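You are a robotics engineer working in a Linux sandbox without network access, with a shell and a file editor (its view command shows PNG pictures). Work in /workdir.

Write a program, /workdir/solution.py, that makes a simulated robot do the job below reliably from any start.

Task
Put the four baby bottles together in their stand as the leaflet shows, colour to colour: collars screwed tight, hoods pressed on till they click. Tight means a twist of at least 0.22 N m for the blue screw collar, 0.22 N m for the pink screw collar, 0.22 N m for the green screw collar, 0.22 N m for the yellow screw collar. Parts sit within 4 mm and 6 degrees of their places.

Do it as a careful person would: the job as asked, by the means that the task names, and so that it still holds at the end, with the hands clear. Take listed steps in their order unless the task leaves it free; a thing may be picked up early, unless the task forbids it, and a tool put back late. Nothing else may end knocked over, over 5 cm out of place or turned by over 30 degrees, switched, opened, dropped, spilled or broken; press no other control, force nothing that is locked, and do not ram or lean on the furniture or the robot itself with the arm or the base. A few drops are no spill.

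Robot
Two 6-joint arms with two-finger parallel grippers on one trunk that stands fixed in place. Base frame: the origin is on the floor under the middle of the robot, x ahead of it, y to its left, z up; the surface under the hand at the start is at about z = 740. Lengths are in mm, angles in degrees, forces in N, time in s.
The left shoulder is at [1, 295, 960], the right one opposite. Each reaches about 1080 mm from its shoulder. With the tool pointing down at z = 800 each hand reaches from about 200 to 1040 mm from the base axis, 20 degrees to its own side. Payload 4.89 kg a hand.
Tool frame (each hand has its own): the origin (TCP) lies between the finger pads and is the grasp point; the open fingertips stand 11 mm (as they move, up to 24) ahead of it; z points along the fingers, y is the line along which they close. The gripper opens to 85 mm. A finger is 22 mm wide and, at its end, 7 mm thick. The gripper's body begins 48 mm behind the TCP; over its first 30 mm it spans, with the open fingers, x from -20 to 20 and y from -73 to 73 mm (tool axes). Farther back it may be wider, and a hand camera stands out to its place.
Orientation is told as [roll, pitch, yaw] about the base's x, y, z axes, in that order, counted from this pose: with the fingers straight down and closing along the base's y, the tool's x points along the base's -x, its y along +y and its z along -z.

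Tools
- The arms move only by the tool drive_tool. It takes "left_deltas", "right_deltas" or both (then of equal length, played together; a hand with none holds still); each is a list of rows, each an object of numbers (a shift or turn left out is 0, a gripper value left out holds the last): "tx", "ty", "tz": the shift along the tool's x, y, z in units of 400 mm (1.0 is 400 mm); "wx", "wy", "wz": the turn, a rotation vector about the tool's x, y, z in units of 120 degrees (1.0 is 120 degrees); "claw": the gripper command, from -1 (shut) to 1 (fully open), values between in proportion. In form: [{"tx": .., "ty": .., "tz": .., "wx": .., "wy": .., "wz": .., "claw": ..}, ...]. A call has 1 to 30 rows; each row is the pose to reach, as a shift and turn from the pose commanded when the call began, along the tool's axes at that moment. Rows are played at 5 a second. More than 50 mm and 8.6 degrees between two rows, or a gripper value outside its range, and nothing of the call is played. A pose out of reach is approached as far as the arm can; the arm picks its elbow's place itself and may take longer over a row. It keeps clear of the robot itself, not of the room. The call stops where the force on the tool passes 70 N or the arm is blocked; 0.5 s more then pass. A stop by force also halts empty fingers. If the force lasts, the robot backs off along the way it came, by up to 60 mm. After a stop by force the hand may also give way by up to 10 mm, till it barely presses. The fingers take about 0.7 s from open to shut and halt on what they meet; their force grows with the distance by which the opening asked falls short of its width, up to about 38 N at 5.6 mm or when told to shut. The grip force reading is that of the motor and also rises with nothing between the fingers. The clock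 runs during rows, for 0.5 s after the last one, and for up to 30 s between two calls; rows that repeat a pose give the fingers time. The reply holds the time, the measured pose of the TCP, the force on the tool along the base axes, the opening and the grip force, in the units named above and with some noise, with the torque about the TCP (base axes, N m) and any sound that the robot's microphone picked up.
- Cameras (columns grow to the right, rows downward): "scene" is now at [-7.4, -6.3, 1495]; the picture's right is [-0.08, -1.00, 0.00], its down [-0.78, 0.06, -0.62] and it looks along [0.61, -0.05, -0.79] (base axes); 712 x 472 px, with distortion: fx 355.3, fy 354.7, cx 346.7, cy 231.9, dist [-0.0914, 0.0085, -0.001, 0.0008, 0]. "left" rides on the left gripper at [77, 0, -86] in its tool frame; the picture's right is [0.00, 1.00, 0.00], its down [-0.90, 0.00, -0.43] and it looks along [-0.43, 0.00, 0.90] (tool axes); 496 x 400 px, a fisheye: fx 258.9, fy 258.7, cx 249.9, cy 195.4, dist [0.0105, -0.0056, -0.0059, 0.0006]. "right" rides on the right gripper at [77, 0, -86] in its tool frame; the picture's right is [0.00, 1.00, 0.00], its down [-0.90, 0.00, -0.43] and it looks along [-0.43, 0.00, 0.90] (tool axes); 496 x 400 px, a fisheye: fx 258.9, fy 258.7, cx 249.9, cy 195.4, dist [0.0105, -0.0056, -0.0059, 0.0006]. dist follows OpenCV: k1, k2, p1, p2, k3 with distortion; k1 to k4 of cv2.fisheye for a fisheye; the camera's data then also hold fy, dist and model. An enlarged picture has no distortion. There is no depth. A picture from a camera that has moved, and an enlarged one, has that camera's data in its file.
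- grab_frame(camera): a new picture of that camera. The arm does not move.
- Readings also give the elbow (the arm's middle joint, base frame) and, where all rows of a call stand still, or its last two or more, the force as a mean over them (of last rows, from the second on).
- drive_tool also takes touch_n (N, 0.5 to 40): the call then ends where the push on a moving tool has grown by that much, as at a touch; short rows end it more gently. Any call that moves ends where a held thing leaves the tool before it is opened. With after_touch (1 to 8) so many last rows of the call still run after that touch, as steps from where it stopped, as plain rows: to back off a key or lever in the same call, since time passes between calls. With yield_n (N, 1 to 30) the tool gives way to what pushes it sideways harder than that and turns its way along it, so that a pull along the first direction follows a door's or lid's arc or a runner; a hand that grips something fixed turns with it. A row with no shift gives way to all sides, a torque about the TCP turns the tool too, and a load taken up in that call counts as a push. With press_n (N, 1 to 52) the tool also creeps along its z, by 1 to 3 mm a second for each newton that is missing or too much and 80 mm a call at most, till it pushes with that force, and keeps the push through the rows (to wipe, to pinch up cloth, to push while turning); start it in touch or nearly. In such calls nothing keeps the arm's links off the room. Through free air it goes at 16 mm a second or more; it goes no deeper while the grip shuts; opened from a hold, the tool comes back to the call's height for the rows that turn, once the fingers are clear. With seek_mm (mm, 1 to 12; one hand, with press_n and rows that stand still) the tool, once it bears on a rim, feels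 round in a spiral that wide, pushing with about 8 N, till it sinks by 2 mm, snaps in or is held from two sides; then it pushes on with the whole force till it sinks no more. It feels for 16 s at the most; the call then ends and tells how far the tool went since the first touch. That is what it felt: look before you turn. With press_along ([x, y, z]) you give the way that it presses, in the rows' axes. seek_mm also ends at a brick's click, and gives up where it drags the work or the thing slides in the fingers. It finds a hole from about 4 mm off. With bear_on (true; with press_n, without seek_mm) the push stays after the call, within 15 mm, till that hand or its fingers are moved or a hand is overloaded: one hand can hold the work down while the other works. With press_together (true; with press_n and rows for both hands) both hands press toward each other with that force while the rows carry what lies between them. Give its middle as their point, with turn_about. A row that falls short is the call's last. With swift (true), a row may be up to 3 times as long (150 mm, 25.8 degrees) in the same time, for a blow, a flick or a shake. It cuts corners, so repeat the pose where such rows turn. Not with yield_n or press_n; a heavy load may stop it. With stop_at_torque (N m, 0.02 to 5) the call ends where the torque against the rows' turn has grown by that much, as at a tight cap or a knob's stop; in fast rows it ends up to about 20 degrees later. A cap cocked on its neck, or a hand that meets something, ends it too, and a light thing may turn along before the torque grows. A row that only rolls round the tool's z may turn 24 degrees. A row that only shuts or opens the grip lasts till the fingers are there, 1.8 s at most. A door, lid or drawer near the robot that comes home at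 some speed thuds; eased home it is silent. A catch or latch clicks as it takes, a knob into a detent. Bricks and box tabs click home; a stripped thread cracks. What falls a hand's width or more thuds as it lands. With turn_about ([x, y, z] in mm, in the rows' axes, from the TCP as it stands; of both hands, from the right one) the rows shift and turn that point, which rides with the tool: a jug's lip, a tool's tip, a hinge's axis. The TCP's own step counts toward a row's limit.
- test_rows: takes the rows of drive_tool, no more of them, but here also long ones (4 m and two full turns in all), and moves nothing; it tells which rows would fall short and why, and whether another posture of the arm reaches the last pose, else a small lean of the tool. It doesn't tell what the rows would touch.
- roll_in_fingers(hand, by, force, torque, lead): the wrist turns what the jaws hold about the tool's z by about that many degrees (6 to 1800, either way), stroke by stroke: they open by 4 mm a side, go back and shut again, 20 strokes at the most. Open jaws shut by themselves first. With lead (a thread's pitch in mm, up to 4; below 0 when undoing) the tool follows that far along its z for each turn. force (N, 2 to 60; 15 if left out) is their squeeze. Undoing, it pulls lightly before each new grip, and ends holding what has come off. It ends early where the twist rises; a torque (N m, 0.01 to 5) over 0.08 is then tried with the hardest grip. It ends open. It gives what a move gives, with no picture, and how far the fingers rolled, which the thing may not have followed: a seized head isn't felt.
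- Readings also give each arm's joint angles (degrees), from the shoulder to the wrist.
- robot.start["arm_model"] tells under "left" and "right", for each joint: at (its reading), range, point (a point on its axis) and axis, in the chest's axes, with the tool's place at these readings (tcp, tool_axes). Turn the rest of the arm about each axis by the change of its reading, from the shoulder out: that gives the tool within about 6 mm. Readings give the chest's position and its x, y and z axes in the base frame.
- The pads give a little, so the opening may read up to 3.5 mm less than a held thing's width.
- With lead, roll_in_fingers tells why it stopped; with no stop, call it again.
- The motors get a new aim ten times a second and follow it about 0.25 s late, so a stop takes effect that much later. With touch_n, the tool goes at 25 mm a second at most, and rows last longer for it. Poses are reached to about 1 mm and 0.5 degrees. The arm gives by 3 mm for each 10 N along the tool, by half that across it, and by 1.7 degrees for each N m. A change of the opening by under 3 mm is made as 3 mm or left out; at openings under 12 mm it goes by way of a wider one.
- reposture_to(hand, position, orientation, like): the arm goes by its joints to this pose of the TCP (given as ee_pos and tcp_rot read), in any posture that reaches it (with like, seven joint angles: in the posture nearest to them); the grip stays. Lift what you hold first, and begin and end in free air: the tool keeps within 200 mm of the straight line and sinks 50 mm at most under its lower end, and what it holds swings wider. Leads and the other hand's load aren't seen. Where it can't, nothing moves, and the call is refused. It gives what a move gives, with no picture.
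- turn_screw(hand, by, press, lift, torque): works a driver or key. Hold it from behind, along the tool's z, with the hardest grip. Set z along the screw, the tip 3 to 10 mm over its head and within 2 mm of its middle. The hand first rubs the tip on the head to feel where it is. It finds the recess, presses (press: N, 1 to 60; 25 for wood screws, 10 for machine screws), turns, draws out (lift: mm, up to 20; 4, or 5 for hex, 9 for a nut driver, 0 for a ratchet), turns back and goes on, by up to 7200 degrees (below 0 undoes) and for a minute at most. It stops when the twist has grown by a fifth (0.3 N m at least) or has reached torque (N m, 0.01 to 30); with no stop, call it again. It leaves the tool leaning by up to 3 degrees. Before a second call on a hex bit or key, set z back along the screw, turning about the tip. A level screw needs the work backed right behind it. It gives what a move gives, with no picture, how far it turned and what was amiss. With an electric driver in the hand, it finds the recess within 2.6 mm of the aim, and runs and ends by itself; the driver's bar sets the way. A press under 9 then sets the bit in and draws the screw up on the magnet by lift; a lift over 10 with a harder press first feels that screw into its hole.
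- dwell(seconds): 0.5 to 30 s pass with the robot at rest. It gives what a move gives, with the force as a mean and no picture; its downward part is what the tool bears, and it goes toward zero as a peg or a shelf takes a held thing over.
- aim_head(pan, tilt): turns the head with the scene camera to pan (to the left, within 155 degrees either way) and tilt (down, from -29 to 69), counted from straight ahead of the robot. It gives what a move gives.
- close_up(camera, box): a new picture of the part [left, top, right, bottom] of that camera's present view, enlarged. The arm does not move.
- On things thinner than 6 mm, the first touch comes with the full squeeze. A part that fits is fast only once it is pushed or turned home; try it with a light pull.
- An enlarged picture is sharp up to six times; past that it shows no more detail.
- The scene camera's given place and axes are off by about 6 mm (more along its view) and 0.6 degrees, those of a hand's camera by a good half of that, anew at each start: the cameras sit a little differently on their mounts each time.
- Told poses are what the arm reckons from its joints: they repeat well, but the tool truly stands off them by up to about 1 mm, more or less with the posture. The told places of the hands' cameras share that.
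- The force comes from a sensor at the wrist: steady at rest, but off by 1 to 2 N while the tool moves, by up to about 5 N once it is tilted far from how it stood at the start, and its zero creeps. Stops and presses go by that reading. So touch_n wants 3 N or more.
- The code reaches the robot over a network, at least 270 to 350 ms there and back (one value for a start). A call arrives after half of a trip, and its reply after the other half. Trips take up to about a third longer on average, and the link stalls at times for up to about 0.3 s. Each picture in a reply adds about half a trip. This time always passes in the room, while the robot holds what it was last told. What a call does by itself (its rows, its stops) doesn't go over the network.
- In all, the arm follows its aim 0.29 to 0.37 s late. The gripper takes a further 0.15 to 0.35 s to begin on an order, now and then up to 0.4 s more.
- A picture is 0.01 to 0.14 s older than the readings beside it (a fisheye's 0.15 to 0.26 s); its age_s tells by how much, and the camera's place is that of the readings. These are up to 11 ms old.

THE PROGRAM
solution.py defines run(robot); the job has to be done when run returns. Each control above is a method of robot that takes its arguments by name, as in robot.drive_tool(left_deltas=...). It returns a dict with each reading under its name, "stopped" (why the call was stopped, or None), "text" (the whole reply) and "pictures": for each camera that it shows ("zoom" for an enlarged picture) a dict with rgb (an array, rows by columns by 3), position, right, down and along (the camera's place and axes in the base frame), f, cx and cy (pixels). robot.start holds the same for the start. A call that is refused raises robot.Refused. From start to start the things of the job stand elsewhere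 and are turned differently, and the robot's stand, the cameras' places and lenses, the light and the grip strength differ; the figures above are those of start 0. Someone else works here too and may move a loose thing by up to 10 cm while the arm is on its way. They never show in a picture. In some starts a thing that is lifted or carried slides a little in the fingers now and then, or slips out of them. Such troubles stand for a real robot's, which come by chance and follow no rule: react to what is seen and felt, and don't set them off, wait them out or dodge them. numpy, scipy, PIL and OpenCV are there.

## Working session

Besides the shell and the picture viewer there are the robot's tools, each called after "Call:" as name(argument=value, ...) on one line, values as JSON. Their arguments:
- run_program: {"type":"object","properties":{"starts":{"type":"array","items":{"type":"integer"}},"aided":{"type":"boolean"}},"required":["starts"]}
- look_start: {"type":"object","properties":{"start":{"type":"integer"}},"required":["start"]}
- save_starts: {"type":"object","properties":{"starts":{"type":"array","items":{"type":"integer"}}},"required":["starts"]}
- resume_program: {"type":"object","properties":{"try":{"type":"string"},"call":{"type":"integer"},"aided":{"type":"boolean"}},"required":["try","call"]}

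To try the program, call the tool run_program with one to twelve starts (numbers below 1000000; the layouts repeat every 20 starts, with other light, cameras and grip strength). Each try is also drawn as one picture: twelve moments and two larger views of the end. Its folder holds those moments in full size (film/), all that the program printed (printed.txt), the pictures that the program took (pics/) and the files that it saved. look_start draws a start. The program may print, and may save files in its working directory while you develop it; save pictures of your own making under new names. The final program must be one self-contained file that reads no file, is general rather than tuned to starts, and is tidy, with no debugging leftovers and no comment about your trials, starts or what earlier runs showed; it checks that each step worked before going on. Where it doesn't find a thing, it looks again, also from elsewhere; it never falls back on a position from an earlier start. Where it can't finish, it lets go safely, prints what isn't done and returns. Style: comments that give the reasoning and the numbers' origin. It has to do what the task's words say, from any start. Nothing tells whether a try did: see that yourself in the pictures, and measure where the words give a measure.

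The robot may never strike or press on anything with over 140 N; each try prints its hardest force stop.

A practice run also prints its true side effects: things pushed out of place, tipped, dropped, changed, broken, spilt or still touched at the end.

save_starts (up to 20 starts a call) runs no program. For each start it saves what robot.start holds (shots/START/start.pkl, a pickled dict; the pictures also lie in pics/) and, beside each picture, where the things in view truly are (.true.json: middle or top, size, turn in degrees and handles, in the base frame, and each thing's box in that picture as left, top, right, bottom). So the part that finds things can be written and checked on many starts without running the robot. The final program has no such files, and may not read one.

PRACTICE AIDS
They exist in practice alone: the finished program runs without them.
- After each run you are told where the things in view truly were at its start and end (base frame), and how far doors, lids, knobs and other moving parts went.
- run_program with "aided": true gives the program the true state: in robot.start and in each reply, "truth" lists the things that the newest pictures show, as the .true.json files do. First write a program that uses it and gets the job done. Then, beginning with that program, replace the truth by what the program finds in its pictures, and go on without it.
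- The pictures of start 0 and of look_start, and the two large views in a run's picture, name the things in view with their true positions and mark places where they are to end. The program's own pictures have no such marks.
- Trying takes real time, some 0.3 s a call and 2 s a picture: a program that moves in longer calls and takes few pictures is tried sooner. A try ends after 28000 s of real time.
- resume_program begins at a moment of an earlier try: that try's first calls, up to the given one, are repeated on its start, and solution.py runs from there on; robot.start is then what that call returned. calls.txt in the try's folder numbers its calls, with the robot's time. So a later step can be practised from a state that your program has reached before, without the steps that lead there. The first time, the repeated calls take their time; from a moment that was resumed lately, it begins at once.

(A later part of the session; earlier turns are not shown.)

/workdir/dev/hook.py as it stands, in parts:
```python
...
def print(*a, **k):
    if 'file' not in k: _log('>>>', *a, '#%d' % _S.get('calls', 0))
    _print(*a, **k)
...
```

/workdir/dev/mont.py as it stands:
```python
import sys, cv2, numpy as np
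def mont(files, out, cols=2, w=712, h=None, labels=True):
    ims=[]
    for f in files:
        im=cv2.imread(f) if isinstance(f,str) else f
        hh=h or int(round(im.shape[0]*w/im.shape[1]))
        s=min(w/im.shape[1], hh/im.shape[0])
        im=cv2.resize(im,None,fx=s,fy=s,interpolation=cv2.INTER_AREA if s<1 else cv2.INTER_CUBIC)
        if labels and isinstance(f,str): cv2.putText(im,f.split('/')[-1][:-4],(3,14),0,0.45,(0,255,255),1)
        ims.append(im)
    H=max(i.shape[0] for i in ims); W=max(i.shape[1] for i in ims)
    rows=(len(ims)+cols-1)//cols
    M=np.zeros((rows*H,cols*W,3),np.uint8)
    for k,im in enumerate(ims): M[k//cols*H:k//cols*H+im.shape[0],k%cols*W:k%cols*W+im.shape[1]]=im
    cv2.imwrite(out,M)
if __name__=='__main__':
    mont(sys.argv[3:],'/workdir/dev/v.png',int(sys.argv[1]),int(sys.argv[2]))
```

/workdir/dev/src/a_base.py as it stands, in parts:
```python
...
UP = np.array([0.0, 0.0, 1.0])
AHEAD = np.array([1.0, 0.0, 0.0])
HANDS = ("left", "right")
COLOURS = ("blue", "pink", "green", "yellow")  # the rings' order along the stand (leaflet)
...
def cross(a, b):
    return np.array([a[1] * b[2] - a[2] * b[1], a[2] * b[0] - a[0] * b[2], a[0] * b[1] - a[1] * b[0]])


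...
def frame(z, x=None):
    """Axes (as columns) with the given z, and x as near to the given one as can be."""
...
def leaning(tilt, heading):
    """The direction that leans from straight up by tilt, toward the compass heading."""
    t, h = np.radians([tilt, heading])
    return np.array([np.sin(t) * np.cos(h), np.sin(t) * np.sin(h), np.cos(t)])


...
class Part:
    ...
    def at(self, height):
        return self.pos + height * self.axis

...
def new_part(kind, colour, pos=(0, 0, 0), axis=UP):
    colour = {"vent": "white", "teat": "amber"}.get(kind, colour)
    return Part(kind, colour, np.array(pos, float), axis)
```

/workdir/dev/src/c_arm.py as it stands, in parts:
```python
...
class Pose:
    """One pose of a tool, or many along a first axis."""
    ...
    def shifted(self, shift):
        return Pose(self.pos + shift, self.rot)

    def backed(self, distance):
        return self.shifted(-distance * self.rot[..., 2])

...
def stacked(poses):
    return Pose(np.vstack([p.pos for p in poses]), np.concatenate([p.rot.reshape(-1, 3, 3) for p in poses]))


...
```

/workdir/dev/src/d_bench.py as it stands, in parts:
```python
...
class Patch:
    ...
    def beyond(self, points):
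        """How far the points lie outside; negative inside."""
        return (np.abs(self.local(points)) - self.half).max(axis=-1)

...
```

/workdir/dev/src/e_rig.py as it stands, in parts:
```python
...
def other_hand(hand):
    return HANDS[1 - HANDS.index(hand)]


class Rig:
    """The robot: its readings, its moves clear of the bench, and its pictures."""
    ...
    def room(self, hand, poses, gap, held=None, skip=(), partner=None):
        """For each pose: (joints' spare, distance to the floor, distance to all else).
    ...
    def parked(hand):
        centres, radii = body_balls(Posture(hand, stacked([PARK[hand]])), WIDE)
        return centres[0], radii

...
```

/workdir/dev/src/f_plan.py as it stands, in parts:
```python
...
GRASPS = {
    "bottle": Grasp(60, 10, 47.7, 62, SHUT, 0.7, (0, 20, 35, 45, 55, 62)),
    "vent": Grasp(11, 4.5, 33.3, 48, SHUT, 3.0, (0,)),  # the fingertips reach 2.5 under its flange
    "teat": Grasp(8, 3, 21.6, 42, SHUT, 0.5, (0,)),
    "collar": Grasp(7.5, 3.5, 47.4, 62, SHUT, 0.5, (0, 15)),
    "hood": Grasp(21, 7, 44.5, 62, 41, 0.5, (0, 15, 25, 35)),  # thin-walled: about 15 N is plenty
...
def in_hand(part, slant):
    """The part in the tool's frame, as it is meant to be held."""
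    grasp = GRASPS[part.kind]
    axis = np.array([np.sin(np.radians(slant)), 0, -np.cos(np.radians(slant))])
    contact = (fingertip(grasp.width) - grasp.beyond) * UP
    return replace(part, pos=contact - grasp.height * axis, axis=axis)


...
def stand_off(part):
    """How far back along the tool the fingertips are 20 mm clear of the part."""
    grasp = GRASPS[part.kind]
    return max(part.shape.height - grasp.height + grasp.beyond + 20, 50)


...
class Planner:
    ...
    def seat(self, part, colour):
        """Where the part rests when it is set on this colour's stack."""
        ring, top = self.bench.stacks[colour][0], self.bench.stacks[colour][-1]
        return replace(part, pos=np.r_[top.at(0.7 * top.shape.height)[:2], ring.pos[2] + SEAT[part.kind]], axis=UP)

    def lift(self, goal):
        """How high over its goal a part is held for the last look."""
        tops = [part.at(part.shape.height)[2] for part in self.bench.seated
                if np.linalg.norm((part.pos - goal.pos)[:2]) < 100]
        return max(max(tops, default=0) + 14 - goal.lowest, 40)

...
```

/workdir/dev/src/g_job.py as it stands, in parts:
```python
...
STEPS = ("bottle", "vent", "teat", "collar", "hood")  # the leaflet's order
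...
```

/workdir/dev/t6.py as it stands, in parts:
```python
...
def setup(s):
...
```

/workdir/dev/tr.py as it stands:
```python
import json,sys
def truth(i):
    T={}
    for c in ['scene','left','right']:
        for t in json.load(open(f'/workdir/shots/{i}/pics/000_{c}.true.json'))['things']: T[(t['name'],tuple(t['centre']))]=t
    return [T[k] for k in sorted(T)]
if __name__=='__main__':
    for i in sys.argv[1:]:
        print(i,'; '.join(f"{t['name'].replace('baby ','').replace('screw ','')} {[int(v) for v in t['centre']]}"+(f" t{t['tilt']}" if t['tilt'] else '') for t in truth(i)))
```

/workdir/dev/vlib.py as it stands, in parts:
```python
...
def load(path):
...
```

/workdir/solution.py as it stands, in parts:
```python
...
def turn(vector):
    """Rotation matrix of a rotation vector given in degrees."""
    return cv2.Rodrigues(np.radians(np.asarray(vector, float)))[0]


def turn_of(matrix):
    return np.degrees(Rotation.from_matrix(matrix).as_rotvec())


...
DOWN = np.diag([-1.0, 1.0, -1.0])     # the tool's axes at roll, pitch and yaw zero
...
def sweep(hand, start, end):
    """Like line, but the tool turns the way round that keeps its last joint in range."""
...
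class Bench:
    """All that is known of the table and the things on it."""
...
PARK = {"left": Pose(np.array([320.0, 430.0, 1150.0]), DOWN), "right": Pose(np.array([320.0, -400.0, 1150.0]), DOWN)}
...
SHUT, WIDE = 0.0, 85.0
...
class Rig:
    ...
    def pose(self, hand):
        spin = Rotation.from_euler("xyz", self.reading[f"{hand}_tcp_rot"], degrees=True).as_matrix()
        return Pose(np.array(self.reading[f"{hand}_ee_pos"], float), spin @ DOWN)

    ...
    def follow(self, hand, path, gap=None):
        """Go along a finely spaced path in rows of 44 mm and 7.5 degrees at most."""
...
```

```bash
cd /workdir; cat dev/hook.py; cat dev/t6.py; cat dev/vlib.py
```

```text
# ===== development hook (not part of the final program) =====
import os, time as _time, traceback as _tb, pickle as _pk
np.set_printoptions(precision=1, suppress=True, linewidth=200)
_S = {'n': 0, 'job': None, 'truth': None}
_logf = open('log.txt', 'w')
def _log(*a):
    j = _S['job']; print('%.0f' % (j.rig.reading['t'] if j else 0), *a, file=_logf, flush=True)
def _d(p): return '%s %s t%.1f' % (p, p.centre.round(1), p.tilt)
def _err(p):
    best = None
    for t in _S['truth'] or []:
        n = t['name']; k = 'hood' if 'hood' in n else 'collar' if 'collar' in n else 'vent' if 'vent' in n else 'teat' if 'teat' in n else 'bottle' if 'baby' in n else None
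        d = p.centre - t['centre']
        if k == p.kind and np.linalg.norm(d) < 40 and (best is None or np.linalg.norm(d) < best[0]): best = np.linalg.norm(d), 'ERR %s tt%s' % (d.round(1), t['tilt'])
    return best[1] if best else ''
_measure = measure
def measure(prior, views, *a, **k):
    s, p = _measure(prior, views, *a, **k); v = views[-1]
    who = _tb.extract_stack()[-2].name
    v.drawn = getattr(v, 'drawn', []) + [(who, s, prior, p, a)]
    if who != 'sight_rings': _log('   m', v.n, who, _d(p), 'd', (p.centre - prior.centre).round(1), 's%.2f' % s, _err(p))
    return s, p
_picture = Rig.picture
def _flush():
    v = _S.get('view')
    if v is not None:
        b = _S['job'].bench
        _pk.dump(dict(jpg=cv2.imencode('.png', v.rgb0[..., ::-1])[1], pic=v.pic, cast=v.camera.cast, error=v.camera.error, mount=v.mount, name=v.name, hidden=cv2.imencode('.png', v.hidden0)[1],
                      drawn=[(w, s, vars(a), vars(p), g) for w, s, a, p, g in getattr(v, 'drawn', [])], truth=v.truth, bench=v.bench,
                      after=[vars(p) for p in b.loose]), open('v%03d.pk' % v.n, 'wb'))
def _bench(b):
    f = lambda q: None if q is None else (q.centre, q.heading, q.half)
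    return dict(table=f(b.table), mat=f(b.mat), leaflet=f(b.leaflet), plate=f(b.plate), loose=[dict(vars(p)) for p in b.loose], stacks={c: [dict(vars(p)) for p in s] for c, s in b.stacks.items()})
class _Spy:
    def __init__(s, r): s.r = r
    def __getattr__(s, n):
        a = getattr(s.r, n)
        if n in ('start', 'Refused'): return a
        def f(**k):
            r = a(**k); _S['calls'] = _S.get('calls', 0) + 1
            if n == 'close_up': _S['pic'] = r['pictures']['zoom']; _S['truth'] = r.get('truth')
            else:
                extra = [l for l in r['text'].split('\n') if l and not l.startswith(('left_', 'right_', 'chest', 'head', 't:', 'stops so', 'stopped in')) and 'joints allow' not in l]
                if r['stopped'] or extra: _log('  !', _S['calls'], n, (r['stopped'] or '')[:110], [e[:140] for e in extra if not e.startswith('stopped')])
            return r
        return f
def _pic(self, name, points):
    _flush(); v = _picture(self, name, points); _S['n'] += 1; v.n = _S['n']; v.name = name; v.rgb0 = _S['pic']['rgb']; v.hidden0 = v.hidden.copy()
    v.pic = {k: x for k, x in _S['pic'].items() if k != 'rgb'}; v.truth = _S['truth']; v.bench = _bench(self.bench); _S['view'] = v
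    return v
Rig.picture = _pic
def _wrap(cls, name, show):
    f = getattr(cls, name)
    def g(self, *a, **k):
        t = _time.process_time(); r = f(self, *a, **k); m = show(self, a, r)
        if m: _log(name, m, '(%.1fs)' % (_time.process_time() - t) if _time.process_time() - t > 1.5 else '')
        return r
    setattr(cls, name, g)
_wrap(Planner, 'route', lambda s, a, h: 'none' if not h else '%s %s slant %d cost %.0f -> %s %s #%d' % (_d(h.part), h.hand, h.slant, h.cost, h.colour, 'seat' if h.final else _d(h.goal), _S['calls']))
_wrap(Planner, 'clamp', lambda s, a, r: 'none' if not r else '%s %s %s %s #%d' % (a[0], r[0], r[2].pos, r[2].rot[:, 2].round(2), _S['calls']))
_wrap(Rig, 'feel', lambda s, a, r: '%s short %.1f off %s F %s' % (a[0], r, (s.pose(a[0]).pos - a[1].pos).round(1), s.reading[a[0] + '_contact_force']))
_wrap(Rig, 'grip', lambda s, a, r: a[1] < 42 and '%s gap %.1f f %.0f F %s' % (a[0], s.gap(a[0]), s.reading[a[0] + '_grip_force'], s.reading[a[0] + '_contact_force']))
_wrap(Bench, 'update', lambda s, a, r: 'v%d n=%d ' % (a[0].n, len(s.loose)) + str({str(k): v for k, v in Counter(str(p) + ('*' if p.tilt > 45 else '') for p in s.loose).items() if '*' in k or v != (4 if k in ('vent', 'teat') else 1)}))
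_wrap(Job, 'calibrate', lambda s, a, r: '%d %s stand %s %.1f' % (len(a[0]), [c.error.round(2) for c in s.rig.cameras.values()], s.bench.plate.centre, s.bench.plate.heading))
_wrap(Job, 'pull_tight', lambda s, a, r: '%.2f z %.1f' % (r, s.rig.pose(a[0]).pos[2]))
_print = print
def print(*a, **k):
    if 'file' not in k: _log('>>>', *a, '#%d' % _S.get('calls', 0))
    _print(*a, **k)
_init = Job.__init__
def _jinit(self, robot): _init(self, robot); _S['job'] = self
Job.__init__ = _jinit
_run = run
def run(robot):
    try: _run(_Spy(robot))
    except Exception: _log(_tb.format_exc()); raise
    finally: _flush()
exec(open('/workdir/dev/vlib.py').read())
from tr import truth
class Fake:
    Refused=KeyError
    def __init__(s,r): s.start=r
def setup(s):
    r=pickle.load(open(f'shots/{s}/start.pkl','rb'))
    for h in HANDS: r[h+'_ee_pos']=PARK[h].pos
    j=Job(Fake(r)); b=j.bench; T=truth(s); st=[t for t in T if 'stand' in t['name']][0]
    cam=Camera(); v=View(undist(r['pictures']['scene'])[0],cam); hide_robot(v,{h:pose_of(pickle.load(open(f'shots/{s}/start.pkl','rb')),h) for h in HANDS}); cam.cast=guess_cast(v); v.classify(); b.map_table(v)
    b.set_stand(Patch(st['centre'],st['yaw'],PLATE_HALF))
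    for t in T:
        p=tpart(t)
        if p is not None:
            if t['tilt']==90: p=p.turned(swing(UP,leaning(90,t['yaw'] if 0 else 0)))
            b.loose.append(p)
    return j
if __name__=='__main__':
  for s in map(int,sys.argv[1:]):
    j=setup(s); b=j.bench
    for kind in STEPS:
        for _ in range(6):
            parts=[p for p in b.loose if p.kind==kind]
            if not parts: break
            t=time.time(); ly=[p for p in parts if p.tilt>45]
            h=(ly and j.planner.route(ly,j.lacking(kind),False)) or j.planner.route(parts,j.lacking(kind))
            if not h: print(s,'NONE',[(str(p),p.centre) for p in parts]); break
            if h.cost>60 or h.slant or not h.final or time.time()-t>2: print(s,h.part,h.part.centre,'%d'%h.part.tilt,h.hand,h.slant,'%.0f'%h.cost,h.colour if h.final else (h.goal.centre,h.goal.axis),'%.1fs'%(time.time()-t))
            b.loose.remove(h.part); (b.stacks[h.colour] if h.final else b.loose).append(h.goal)
        for c in j.lacking(kind): b.stacks[c].append(j.planner.seat(new_part(kind,c),c))
        b.loose=[p for p in b.loose if p.kind!=kind]
        if kind=='collar':
            t=time.time(); R=[j.planner.clamp(c,'left') for c in COLOURS]; print(s,'clamp',[r and (r[0],r[2].rot[:,2].round(1).tolist()) for r in R],'%.1f'%(time.time()-t))
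import pickle,glob,sys,time
src=''.join(open(f).read() for f in sorted(glob.glob('/workdir/dev/src/[a-y]_*.py')))
exec(compile(src,'src','exec'))
sys.path.insert(0,'/workdir/dev')
from mont import mont
np.set_printoptions(precision=2,suppress=True,linewidth=200)
def load(path):
    P=pickle.load(open(path,'rb')); cams={c:Camera() for c in('scene','left','right')}
    V=[View(p,cams[p['cam']]) for p in P]
    for v,p in zip(V,P): v.p=p; v.tag=p['tag']
    V=[v for v in V if 'dist' not in v.p]
    st=np.array([t for t in P[0]['truth'] if 'stand' in t['name']][0]['centre'])
    for c,cam in cams.items():
        g=np.array([st+[dx,dy,-16] for dx in(-70,-110,-150) for dy in range(-300,300,10)]); s=[]
        for v in V:
            if v.camera is cam:
                u=v.pixel(g); ok=~v.is_hidden(u)&(v.sample(v.value,u)>35); s+=list(v.sample(v.chroma,u)[ok])
        if len(s)>3: cam.cast=np.median(s,0)-MAT_CHROMA
    for v in V: v.classify()
    return V
PAL=np.array([(70,90,120),(90,170,210),(255,255,255),(0,120,255),(0,255,255),(0,200,0),(255,100,0),(200,100,255),(0,0,0)],'u1')
def bgr(v): return np.clip(v.raw[...,::-1],0,255).astype('u1').copy()
def draw(v,parts,im=None,S=1,col=(0,0,255)):
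    im=bgr(v) if im is None else im
    if S!=1: im=cv2.resize(im,None,fx=S,fy=S,interpolation=cv2.INTER_CUBIC)
    for p in parts:
        pts,_,_=edge_points(v,p); u=v.pixel(pts)
        for q,h in zip(u,v.is_hidden(u)): cv2.circle(im,tuple(int(round(k)) for k in np.clip((q+.5)*S-.5,-5,5000)),1 if S>1 or v.scale(p.centre)>2 else 0,(255,0,255) if h else col,-1)
    return im
def crop(v,part,im,S=1,pad=1.15,out=300):
    u=v.pixel(part.circles(part.shape.outline,16)); c=(u.min(0)+u.max(0))/2*S; k=(u.max(0)-u.min(0)).max()/2*pad*S
    return cv2.warpAffine(im,np.float32([[out/2/k,0,out/2-c[0]*out/2/k],[0,out/2/k,out/2-c[1]*out/2/k]]),(out,out),flags=cv2.INTER_AREA)
def tpart(t):
    n=t['name']; kind='hood' if 'hood' in n else 'collar' if 'collar' in n else 'vent' if 'vent' in n else 'teat' if 'teat' in n else 'bottle' if 'baby' in n else 'stand'
    if kind=='stand': return None
    p=new_part(kind,n.split()[0]); return p.moved(np.array(t['centre'])-p.centre)
def pose_of(r,h): return Pose(np.array(r[h+'_ee_pos']),Rotation.from_euler('xyz',r[h+'_tcp_rot'],degrees=True).as_matrix()@DOWN)
def undist(p):
    K=np.array([[p['f'],0,p['cx']],[0,p.get('fy',p['f']),p['cy']],[0,0,1]]); N=K.copy(); N[1,1]=N[0,0]
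    return dict(p,rgb=cv2.undistort(p['rgb'],K,np.array(p['dist']),None,N)),K,N
def hide_robot(v,poses,gaps={'left':85,'right':85}):
    for h in HANDS:
        c,r=body_balls(Posture(h,stacked([poses[h]])),gaps[h]); hide_balls(v,c[0],r+12)
def show_bench(v,b,S=1):
    im=bgr(v); im[v.hidden>0]//=2
    if S!=1: im=cv2.resize(im,None,fx=S,fy=S,interpolation=cv2.INTER_CUBIC)
    brd=b.leaflet.corners(740); brd[2:,2]+=260
    for c in (b.table.corners(740),b.mat.corners(747),brd,b.plate.corners(757)):
        cv2.polylines(im,[np.int32(np.clip(v.pixel(c)*S,-3000,3000))[[0,1,3,2]]],True,(0,255,0),1)
    for p in b.loose+b.seated:
        pts,_,o=edge_points(v,p); u=v.pixel(pts[o])*S
        if len(u)>2 and np.abs(u).max()<3000:
            cv2.polylines(im,[cv2.convexHull(np.int32(u))],True,(0,0,255),1)
            if p.kind!='ring': cv2.putText(im,p.kind[0].upper()+('%d'%p.tilt if p.tilt>1 else ''),tuple(np.int32(u.max(0))),0,.4,(255,255,255),1)
    return im
def compare(b,T):
    out=[]
    for t in T:
        tp=tpart(t)
        if tp is None: out.append('stand %s'%(b.plate.centre-t['centre'][:2]).round()); continue
        c=[p for p in b.loose if p.kind==tp.kind and p.colour==tp.colour and np.linalg.norm(p.centre-tp.centre)<40]
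        if not c: out.append('MISS %s %s'%(tp,tp.centre))
        elif abs(c[0].tilt-t['tilt'])>40: out.append('TILT %s %d/%d'%(tp,c[0].tilt,t['tilt']))
    from collections import Counter
    n=Counter(str(p) for p in b.loose); out.append(str(len(b.loose))+str({k:v for k,v in n.items() if v!=(4 if k in('vent','teat') else 1)}))
    return '; '.join(out)
```

```bash
cd /workdir; cat > dev/t7.py <<'EOF'
exec(open('/workdir/dev/t6.py').read().split("if __name__")[0])
def why(j,part,slants):
    pl=j.planner; grasp=GRASPS[part.kind]
    spins = Rotation.from_rotvec(np.radians(np.arange(0, 360, 15))[:, None] * part.axis).as_matrix()
    level = frame(part.axis, UP if part.tilt > 1 else AHEAD)
    for hand,slant in product(HANDS,slants):
        held=in_hand(part,slant); rots = spins @ level @ frame(held.axis, cross([0, 1, 0], held.axis)).T
        poses = Pose(part.pos - rots @ held.pos, rots)
        stations = [poses, poses.backed(25), poses.backed(stand_off(part)), poses.shifted(25 * UP), poses.shifted(pl.lift(part) * UP)]
        sp,g,r=(v.reshape(5,-1).min(0) for v in j.rig.room(hand,stacked(stations),grasp.opening,skip=[part],partner=Rig.parked(other_hand(hand))))
        k=np.argmax(np.minimum(np.minimum(sp,g),r)); print('  ',hand,slant,'best',sp[k].round(1),g[k].round(1),r[k].round(1),'max',sp.max().round(1),g.max().round(1),r.max().round(1))
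j=setup(4)
for p in j.bench.loose:
    if p.kind=='vent': print(p,p.centre,j.bench.mat.beyond(p.centre)); why(j,p,[0])
j=setup(9); b=j.bench; print(b.table.centre,b.table.half,b.leaflet.centre,b.mat.centre)
for p in j.bench.loose:
    if p.kind=='bottle' and p.colour=='yellow': print(p,p.centre); why(j,p,[0,20,-20,35,-35,45,-45,55,-55,62,-62])
j=setup(12); b=j.bench; print(b.plate.centre)
for kind in STEPS[:4]:
    for c in COLOURS: b.stacks[c].append(j.planner.seat(new_part(kind,c),c))
b.loose=[p for p in b.loose if p.kind=='hood']
for c in COLOURS:
    bottle=b.stacks[c][1]
    options = list(product(range(-40, 41, 20), (32,), (43,)))
    rots = np.array([frame(-leaning(90 - dip, heading + 180), -UP) for heading, dip, _ in options])
    poses = Pose(np.array([bottle.at(height) for *_, height in options]), rots).backed(12)
    for h in HANDS:
        sp,g,r=(v.reshape(4,-1).min(0) for v in j.rig.room(h,stacked([poses.backed(k) for k in (0,30,60,90)]),62,skip=[bottle],partner=Rig.parked(other_hand(h))))
        print(c,bottle.pos,h,sp.round(),g.round(),r.round())
EOF
python3 dev/t7.py
```

```text
vent [321. 273. 753.] 9.0
   left 0 best -0.4 12.0 60.0 max -0.4 12.0 60.0
   right 0 best 41.1 12.0 -5.2 max 41.1 12.0 -5.2
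vent [ 339. -326.  756.] -9.0
   left 0 best 39.1 8.0 -3.0 max 39.1 8.0 -3.0
   right 0 best -1.1 8.0 60.0 max -1.1 8.0 60.0
vent [342. -21. 756.] -12.0
   left 0 best 35.1 8.0 14.5 max 35.1 8.0 41.5
   right 0 best 29.4 8.0 14.5 max 29.4 8.0 41.5
vent [351. -88. 756.] -21.0
   left 0 best 45.7 8.0 14.5 max 45.7 8.0 41.5
   right 0 best 21.8 8.0 14.5 max 21.8 8.0 41.5
[901.   4.] [349. 584.] [1106.82 -107.98] [780.   4.]
yellow bottle [1073. -290.  790.]
   left 0 best -110.2 52.5 -27.1 max -110.2 52.5 -6.9
   left 20 best -80.4 50.0 -25.6 max -80.4 50.0 -7.1
   left -20 best -80.4 50.0 -25.6 max -80.4 50.0 -7.1
   left 35 best -63.9 48.6 -24.5 max -63.9 48.6 -7.1
   left -35 best -63.9 48.6 -24.5 max -63.9 48.6 -7.1
   left 45 best -56.6 48.0 -23.5 max -56.6 48.0 -7.0
   left -45 best -56.6 46.9 -23.5 max -56.6 48.0 -7.0
   left 55 best -52.7 46.1 -22.3 max -52.7 47.6 -11.7
   left -55 best -52.7 30.5 -22.3 max -52.7 30.5 -11.7
   left 62 best -52.0 12.1 -22.9 max -52.0 47.5 -15.8
   left -62 best -52.0 12.1 -22.9 max -52.0 13.5 -18.0
   right 0 best -38.7 52.5 -12.8 max -38.7 52.5 -6.9
   right 20 best -8.3 50.0 -7.1 max -8.3 50.0 -7.1
   right -20 best -8.3 50.0 -7.1 max -8.3 50.0 -7.1
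   right 35 best 2.7 48.6 -7.1 max 6.0 48.6 -7.1
   right -35 best 8.8 48.6 -7.1 max 8.8 48.6 -7.1
   right 45 best 1.3 48.0 -7.0 max 13.1 48.0 -7.0
   right -45 best 16.2 47.9 -7.0 max 16.2 48.0 -7.0
   right 55 best -0.8 47.6 -6.9 max 11.7 47.6 -6.9
   right -55 best 19.9 23.5 -6.9 max 19.9 30.5 -6.9
   right 62 best -2.6 23.5 -6.8 max 9.0 47.5 -6.8
   right -62 best 20.1 6.5 -6.8 max 20.1 13.5 -6.8
[490.  10.]
blue [490. 127. 757.] left [-7. -9.  9. 12.  7.] [16. 16. 16. 16. 16.] [ 10.  10. -26. -26. -25.]
blue [490. 127. 757.] right [ 8.  7. 16. 33. 21.] [16. 16. 16. 16. 16.] [-20. -22. -21. -14. -25.]
pink [490.  49. 757.] left [ 1.  7. 19. 10.  7.] [16. 16. 16. 16. 16.] [-25. -14. -30. -21. -25.]
pink [490.  49. 757.] right [ 7.  8. 19. 22. 12.] [16. 16. 16. 16. 16.] [-25. -14. -24. -14. -25.]
green [490. -29. 757.] left [10. 19. 20.  8.  7.] [16. 16. 16. 16. 16.] [-25. -14. -26. -15. -25.]
green [490. -29. 757.] right [ 7.  9. 22. 10.  3.] [16. 16. 16. 16. 16.] [-25. -19. -29. -14. -25.]
yellow [ 490. -107.  757.] left [19. 30. 17.  7.  8.] [16. 16. 16. 16. 16.] [-25. -14. -22. -18. -20.]
yellow [ 490. -107.  757.] right [ 7. 11. 11. -5. -5.] [16. 16. 16. 16. 16.] [-25. -25. -33.  10.  10.]
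```

```bash
cd /workdir; ls runs; ls runs/009*/ runs/009*/film; python3 -c "
import pickle
r=pickle.load(open('shots/12/start.pkl','rb'))
for j in r['arm_model']['left']['joints'] if 'joints' in r['arm_model']['left'] else r['arm_model']['left']: print(j)
print(r['arm_model']['left'] if 0 else '')
print(r.keys())
"; cat dev/xlib.py | head -60; cat dev/mk.sh; grep -l test_rows dev/x*.py
```

```text
002_start13
003_start13
004_start13
005_start13
006_start14
007_start14
008_start14
009_start14
010_start20
010_start22
010_start24
010_start27
010_start29
010_start38
runs/009_start14/:
calls.txt
film
film.png
pics
pics.pkl
printed.txt
solution.py

runs/009_start14/film:
00_142s.png
01_145s.png
02_163s.png
03_221s.png
04_222s.png
05_234s.png
06_248s.png
07_261s.png
08_264s.png
09_268s.png
10_283s.png
11_294s.png
at
range
point
axis
slides
tcp
tool_axes

dict_keys(['stopped', 'text', 't', 'left_ee_pos', 'left_tcp_rot', 'left_contact_force', 'left_wrist_torque', 'left_finger_gap', 'left_grip_force', 'left_joint angles', 'left_elbow', 'right_ee_pos', 'right_tcp_rot', 'right_contact_force', 'right_wrist_torque', 'right_finger_gap', 'right_grip_force', 'right_joint angles', 'right_elbow', 'chest position', 'chest axes', 'head pan, tilt', 'pictures', 'arm_model'])
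import numpy as np, cv2, pickle, time
from scipy.spatial.transform import Rotation as Rot
np.set_printoptions(precision=2,suppress=True,linewidth=160)
DOWN=np.diag([-1.,1,-1])
def rv(v): return Rot.from_rotvec(np.radians(v)).as_matrix()
def ori(r,p,y): return Rot.from_euler('xyz',[r,p,y],degrees=True).as_matrix()@DOWN
def unit(v): v=np.asarray(v,float); return v/np.linalg.norm(v)
def frame(z,x):
    z=unit(z); x=unit(np.asarray(x,float)-z*np.dot(x,z)); return np.column_stack([x,np.cross(z,x),z])
class X:
    def __init__(s,robot):
        s.r=robot; s.last=robot.start; s.pics=[]; s.truth=robot.start.get('truth')
    def keep(s,r):
        if 'left_ee_pos' in r: s.last=r
        if r.get('truth'): s.truth=r['truth']
        return r
    def pose(s,h): return np.array(s.last[h+'_ee_pos']), ori(*s.last[h+'_tcp_rot'])
    def show(s,h,tag=''):
        r=s.last
        extra=[l for l in r['text'].split('\n') if not l.startswith(('left_','right_','chest','head','t:','stops so','stopped in')) and 'joints allow' not in l]
        print(tag,h,'t',r['t'],r[h+'_ee_pos'],r[h+'_tcp_rot'],'F',r[h+'_contact_force'],'T',r[h+'_wrist_torque'],'gap',r[h+'_finger_gap'],'gf',r[h+'_grip_force'],'|',(r['stopped'] or '')[:150].split('; the commanded')[0],extra)
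    def rows(s,h,p,R,step=45,ang=8):
        p0,R0=s.pose(h); d=R0.T@(np.asarray(p,float)-p0); w=np.degrees(Rot.from_matrix(R0.T@R).as_rotvec())
        n=int(max(1,np.ceil(np.linalg.norm(d)/step),np.ceil(np.linalg.norm(w)/ang)))
        return [dict(zip(('tx','ty','tz','wx','wy','wz'),map(float,np.r_[d*k/n/400,w*k/n/120]))) for k in range(1,n+1)]
    def go(s,h,p,R=None,step=45,ang=8,gap=None,**kw):
        if R is None: R=s.pose(h)[1]
        for _ in range(5):
            rows=s.rows(h,p,R,step,ang)
            if gap is not None: rows[0]['claw']=gap/42.5-1
            r=s.keep(s.r.drive_tool(**{h+'_deltas':rows[:30]},**kw))
            if r['stopped'] and 'touch_n' not in kw: s.show(h,'STOP')
            if len(rows)<=30 or r['stopped']: break
        return r
    def rel(s,h,d,**kw):
        p,R=s.pose(h); return s.go(h,p+np.asarray(d,float),R,**kw)
    def grip(s,h,gap):
        return s.keep(s.r.drive_tool(**{h+'_deltas':[{'claw':gap/42.5-1}]*2}))
    def cam(s,h):
        if h=='scene': return s.r.start.get('pictures',{}).get('scene') or s.scene
        p,R=s.pose(h)
        return dict(position=p+R@[77,0,-86],right=R@[0,1,0],down=R@[-0.903,0,-0.43],along=R@[-0.43,0,0.903],f=258.9,cx=249.9,cy=195.4,model='fisheye')
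    def px(s,c,P):
        d=np.asarray(P,float)-c['position']; v=np.array([d@c['right'],d@c['down'],d@c['along']])
        if c.get('model')=='fisheye':
            r=np.hypot(v[0],v[1]); u=v[:2]/r*np.arctan2(r,v[2])
        else:
            u=v[:2]/v[2]; r2=u@u; u=u*(1+c['dist'][0]*r2+c['dist'][1]*r2*r2)
        return u*c['f']+[c['cx'],c['cy']], np.linalg.norm(d)
    def zoom(s,h,P,rad,tag=''):
        c=s.cam(h); u,d=s.px(c,P); k=max(c['f']*rad/d,20)
        W,H=(712,472) if h=='scene' else (496,400)
        box=[int(max(0,u[0]-k)),int(max(0,u[1]-k)),int(min(W,u[0]+k)),int(min(H,u[1]+k))]
        try: r=s.keep(s.r.close_up(camera=h,box=box))
        except s.r.Refused as e: print('refused',e,box); return
        p=r['pictures']['zoom']; p['tag']=tag; p['cam']=h; p['box']=box; p['state']={k:v for k,v in s.last.items() if k not in('pictures','truth','text','arm_model')}; p['truth']=r.get('truth'); s.pics.append(p); return p
    def grab(s,h,tag=''):
        r=s.keep(s.r.grab_frame(camera=h)); p=r['pictures'][h]; p['tag']=tag; p['cam']=h; p['state']={k:v for k,v in s.last.items() if k not in('pictures','truth','text','arm_model')}; p['truth']=r.get('truth'); s.pics.append(p)
        if h=='scene': s.scene=p
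        return p
#!/bin/sh
cat /workdir/dev/xlib.py /workdir/dev/$1.py > /workdir/solution.py
dev/x6.py
```

```bash
cd /workdir; python3 -c "
import pickle
r=pickle.load(open('shots/12/start.pkl','rb'))
m=r['arm_model']['left']; print(m['range']); print(m['at'])
"; grep -n test_rows dev/x6.py; grep -h -i -E "short|reach|clear" runs/00[789]*/printed.txt | cut -c1-400 | head
```

```text
[[-170.0, 170.0], [-95.0, 112.0], [0.0, 0.0], [2.0, 164.0], [-66.0, 273.0], [-170.0, 170.0], [-175.0, 175.0]]
[20.48, 12.1, 0.0, 87.18, 99.26, 89.98, 20.5]
12:        print(robot.test_rows(right_deltas=[{'wz':a*k/7} for k in range(1,8)])['text'])
right hand would fall short: row 7 (row 7: joint 6 at its end (1 is at the shoulder); short by 1.0 mm and 23.0 degrees; another posture of the arm reaches the last pose)
every row is in reach
```

View /workdir/runs/009_start14/film/03_221s.png

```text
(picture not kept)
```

```bash
cd /workdir; cat > dev/y1.py <<'EOF'
import pickle
def run(robot):
    rig=Rig(robot,Bench()); out=[]
    for hand in HANDS: rig.follow(hand, sweep(hand, rig.pose(hand), PARK[hand]), WIDE)
    def test(hand,poses,tag):
        start=rig.pose(hand); lead=sweep(hand,start,poses[0]); lead=lead[np.linspace(0,len(lead.pos)-1,5).astype(int)[1:-1]]
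        some=stacked([lead,poses])
        steps = np.hstack([(some.pos - start.pos) @ start.rot / 400, turn_of(start.rot.T @ some.rot) / 120])
        rows = [dict(zip(("tx", "ty", "tz", "wx", "wy", "wz"), step.tolist())) for step in steps]
        try: t=robot.test_rows(**{hand+'_deltas':rows})['text']
        except robot.Refused as e: t='REF '+str(e)
        out.append((tag,hand,poses.pos,poses.rot,t))
    for y in (-400,-300,-200,-100,0,100,200,280,350,420):
        for z in (760,900):
            xs=np.linspace(400,140,27); test('left',Pose(np.array([[x,y,z] for x in xs]),np.array([turn(-45*UP*(y<0))@DOWN]*27)),('down',y,z))
    for y in (200,100,0,-100):
        for dip in (32,45):
            for heading in (-60,-40,-20,0,20,40):
                rot=frame(-leaning(90 - dip, heading + 180), -UP)
                xs=np.linspace(540,280,27); test('left',Pose(np.array([[x,y,806] for x in xs]),np.array([rot]*27)),('hold',y,dip,heading))
    pickle.dump(out,open('out.pk','wb'))
    p=robot.grab_frame(camera='scene')
EOF
cat dev/src/[a-e]_*.py dev/y1.py > solution.py
```

```text
(no output)
```

Call:
run_program(starts=[12])

```text
start 12: the program ran to its end; ended at 27 s after 71 calls; force stops 0; side effects: none; picture: runs/011_start12/film.png
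truly, at the start (base frame, mm): bottle stand middle [490.0, 10.0, 763.0], turned -90.0 degrees; blue baby bottle middle [609.0, 332.0, 797.0], turned 147.0 degrees; air vent middle [299.0, 205.0, 756.0], turned 66.0 degrees; teat middle [400.0, 125.0, 765.0], turned 4.0 degrees; pink baby bottle middle [711.0, -311.0, 790.0], turned -82.0 degrees; air vent middle [311.0, 141.0, 756.0], turned 102.0 degrees; teat middle [272.0, -141.0, 763.0], turned 135.0 degrees; green baby bottle middle [516.0, 289.0, 797.0], turned -63.0 degrees; air vent middle [308.0, 80.0, 756.0], turned -9.0 degrees; teat middle [367.0, 36.0, 765.0], turned 76.0 degrees; yellow baby bottle middle [584.0, -280.0, 797.0], turned -67.0 degrees; air vent middle [481.0, -409.0, 753.0], turned -84.0 degrees; teat middle [304.0, -73.0, 765.0], turned -131.0 degrees; blue screw collar middle [349.0, -217.0, 757.0], turned 47.0 degrees; blue bottle hood middle [584.0, 17.0, 770.0], turned -86.0 degrees; pink screw collar middle [389.0, 308.0, 757.0], turned -45.0 degrees
truly, at the end (base frame, mm): bottle stand middle [490.0, 10.0, 763.0], turned -90.0 degrees; blue baby bottle middle [609.0, 332.0, 797.0], turned 147.0 degrees; air vent middle [299.0, 205.0, 756.0], turned 66.0 degrees; teat middle [400.0, 125.0, 765.0], turned 4.0 degrees; pink baby bottle middle [711.0, -311.0, 790.0], turned -82.0 degrees; air vent middle [311.0, 141.0, 756.0], turned 102.0 degrees; teat middle [272.0, -141.0, 763.0], turned 135.0 degrees; green baby bottle middle [516.0, 289.0, 797.0], turned -63.0 degrees; air vent middle [308.0, 80.0, 756.0], turned -9.0 degrees; teat middle [367.0, 36.0, 765.0], turned 76.0 degrees; yellow baby bottle middle [584.0, -280.0, 797.0], turned -67.0 degrees; air vent middle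 [481.0, -409.0, 753.0], turned -84.0 degrees; teat middle [304.0, -73.0, 765.0], turned -131.0 degrees; blue screw collar middle [349.0, -217.0, 757.0], turned 47.0 degrees; blue bottle hood middle [584.0, 17.0, 770.0], turned -86.0 degrees; pink screw collar middle [389.0, 308.0, 757.0], turned -45.0 degrees
```

```bash
cd /workdir; cat > dev/t8.py <<'EOF'
exec(open('/workdir/dev/vlib.py').read())
O=pickle.load(open('runs/011_start12/out.pk','rb'))
print(O[8][4][:600]); print(O[25][4][:600])
for tag,hand,pos,rot,t in O:
    m=re.search(r'short: rows? ([\d, andto-]+)',t); why=re.findall(r'row (\d+): ([^;]*)',t)
    print(tag,m and m.group(1)[:40],why[:2])
EOF
python3 dev/t8.py | cut -c1-260
```

```text
left hand would fall short: row 27, 28, 29, 30 (row 27: the arm would meet the robot's body; short by 10.0 mm and 0.0 degrees; no clear posture reaches the last pose from here)
every row is in reach
('down', -400, 760) 16, 17, 18, 19, 20, 21, 22, 23, 24, 25,  [('16', 'the arm would meet the other arm')]
('down', -400, 900) 4, 5, 6, 7, 8, 9, 10, 11, 12, 13, 14, 15 [('4', 'the arm would meet the other arm')]
('down', -300, 760) 20, 21, 22, 23, 24, 25, 26, 27, 28, 29,  [('20', 'the arm would meet the other arm')]
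('down', -300, 900) 9, 10, 11, 12, 13, 14, 15, 16, 17, 18, 1 [('9', 'the arm would meet the other arm')]
('down', -200, 760) 22, 23, 24, 25, 26, 27, 28, 29, 30  [('22', "the arm would meet the robot's body")]
('down', -200, 900) 20, 21, 22, 23, 24, 25, 26, 27, 28, 29,  [('20', 'the arm would meet the other arm')]
('down', -100, 760) 22, 23, 24, 25, 26, 27, 28, 29, 30  [('22', "the arm would meet the robot's body")]
('down', -100, 900) None []
('down', 0, 760) 27, 28, 29, 30  [('27', "the arm would meet the robot's body")]
('down', 0, 900) None []
('down', 100, 760) 27, 28, 29, 30  [('27', "the arm would meet the robot's body")]
('down', 100, 900) None []
('down', 200, 760) 22, 23, 24, 25, 26, 27, 28, 29, 30  [('22', "the arm would meet the robot's body")]
('down', 200, 900) None []
('down', 280, 760) 15, 16, 17, 18, 19, 20, 21, 22, 23, 24,  [('15', "the arm would meet the robot's body")]
('down', 280, 900) 22, 23, 24, 25, 26, 27, 28, 29, 30  [('22', "the arm would meet the robot's body")]
('down', 350, 760) 12, 13, 14, 15, 16, 17, 18, 19, 20, 21,  [('12', "the arm would meet the robot's body")]
('down', 350, 900) 18, 19, 20, 21, 22, 23, 24, 25, 26, 27,  [('18', "the arm would meet the robot's body")]
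('down', 420, 760) 11, 12, 13, 14, 15, 16, 17, 18, 19, 20,  [('11', "the arm would meet the robot's body")]
('down', 420, 900) 19, 20, 21, 22, 23, 24, 25, 26, 27, 28,  [('19', "the arm would meet the robot's body")]
('hold', 200, 32, -60) 16, 17, 18, 19, 20, 21, 22, 23, 24, 25,  [('16', "the arm would meet the robot's body")]
('hold', 200, 32, -40) 11, 12, 13, 14, 15, 16, 17, 18, 19, 20,  [('11', "the arm would meet the robot's body")]
('hold', 200, 32, -20) 13, 14, 15, 16, 17, 18, 19, 20, 21, 22,  [('13', "the arm would meet the robot's body")]
('hold', 200, 32, 0) 14, 15, 16, 17, 18, 19, 20, 21, 22, 23,  [('14', "the arm would meet the robot's body")]
('hold', 200, 32, 20) 29, 30  [('29', "the arm would meet the robot's body")]
('hold', 200, 32, 40) None []
('hold', 200, 45, -60) 17, 18, 19, 20, 21, 22, 23, 24, 25, 26,  [('17', "the arm would meet the robot's body")]
('hold', 200, 45, -40) 16, 17, 18, 19, 20, 21, 22, 23, 24, 25,  [('16', "the arm would meet the robot's body")]
('hold', 200, 45, -20) 18, 19, 20, 21, 22, 23, 24, 25, 26, 27,  [('18', "the arm would meet the robot's body")]
('hold', 200, 45, 0) 23, 24, 25, 26, 27, 28, 29, 30  [('23', "the arm would meet the robot's body")]
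('hold', 200, 45, 20) None []
('hold', 200, 45, 40) None []
('hold', 100, 32, -60) 19, 20, 21, 22, 23, 24, 25, 26, 27, 28,  [('19', "the arm would meet the robot's body")]
('hold', 100, 32, -40) 19, 20, 21, 22, 23, 24, 25, 26, 27, 28,  [('19', "the arm would meet the robot's body")]
('hold', 100, 32, -20) 15, 16, 17, 18, 19, 20, 21, 22, 23, 24,  [('15', "the arm would meet the robot's body")]
('hold', 100, 32, 0) 15, 16, 17, 18, 19, 20, 21, 22, 23, 24,  [('15', "the arm would meet the robot's body")]
('hold', 100, 32, 20) 29, 30  [('29', "the arm would meet the robot's body")]
('hold', 100, 32, 40) None []
('hold', 100, 45, -60) 24, 25, 26, 27, 28, 29, 30  [('24', "the arm would meet the robot's body")]
('hold', 100, 45, -40) 26, 27, 28, 29, 30  [('26', "the arm would meet the robot's body")]
('hold', 100, 45, -20) None []
('hold', 100, 45, 0) None []
('hold', 100, 45, 20) None []
('hold', 100, 45, 40) None []
('hold', 0, 32, -60) 24, 25, 26, 27, 28, 29, 30  [('24', "the arm would meet the robot's body")]
('hold', 0, 32, -40) 19, 20, 21, 22, 23, 24, 25, 26, 27, 28,  [('19', "the arm would meet the robot's body")]
('hold', 0, 32, -20) 16, 17, 18, 19, 20, 21, 22, 23, 24, 25,  [('16', "the arm would meet the robot's body")]
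('hold', 0, 32, 0) 28, 29, 30  [('28', "the arm would meet the robot's body")]
('hold', 0, 32, 20) 29, 30  [('29', "the arm would meet the robot's body")]
('hold', 0, 32, 40) None []
('hold', 0, 45, -60) None []
('hold', 0, 45, -40) None []
('hold', 0, 45, -20) None []
('hold', 0, 45, 0) None []
('hold', 0, 45, 20) None []
('hold', 0, 45, 40) None []
('hold', -100, 32, -60) 25, 26, 27, 28, 29, 30  [('25', "the arm would meet the robot's body")]
('hold', -100, 32, -40) 20, 21, 22, 23, 24, 25, 26, 27, 28, 29,  [('20', "the arm would meet the robot's body")]
('hold', -100, 32, -20) 17, 18, 19, 20, 21, 22, 23, 24, 25, 26,  [('17', "the arm would meet the robot's body")]
('hold', -100, 32, 0) 28, 29, 30  [('28', "the arm would meet the robot's body")]
('hold', -100, 32, 20) 15, 16, 17, 18, 19, 20, 21, 22, 23, 24,  [('15', "the arm would meet the robot's body")]
('hold', -100, 32, 40) 18, 19, 20, 21, 22, 23, 24, 25, 26, 27,  [('18', 'the arm would meet the other arm')]
('hold', -100, 45, -60) None []
('hold', -100, 45, -40) None []
('hold', -100, 45, -20) None []
('hold', -100, 45, 0) None []
('hold', -100, 45, 20) 27, 28, 29, 30  [('27', 'the arm would meet the other arm')]
('hold', -100, 45, 40) 23, 24, 25, 26, 27, 28, 29, 30  [('23', 'the arm would meet the other arm')]
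```

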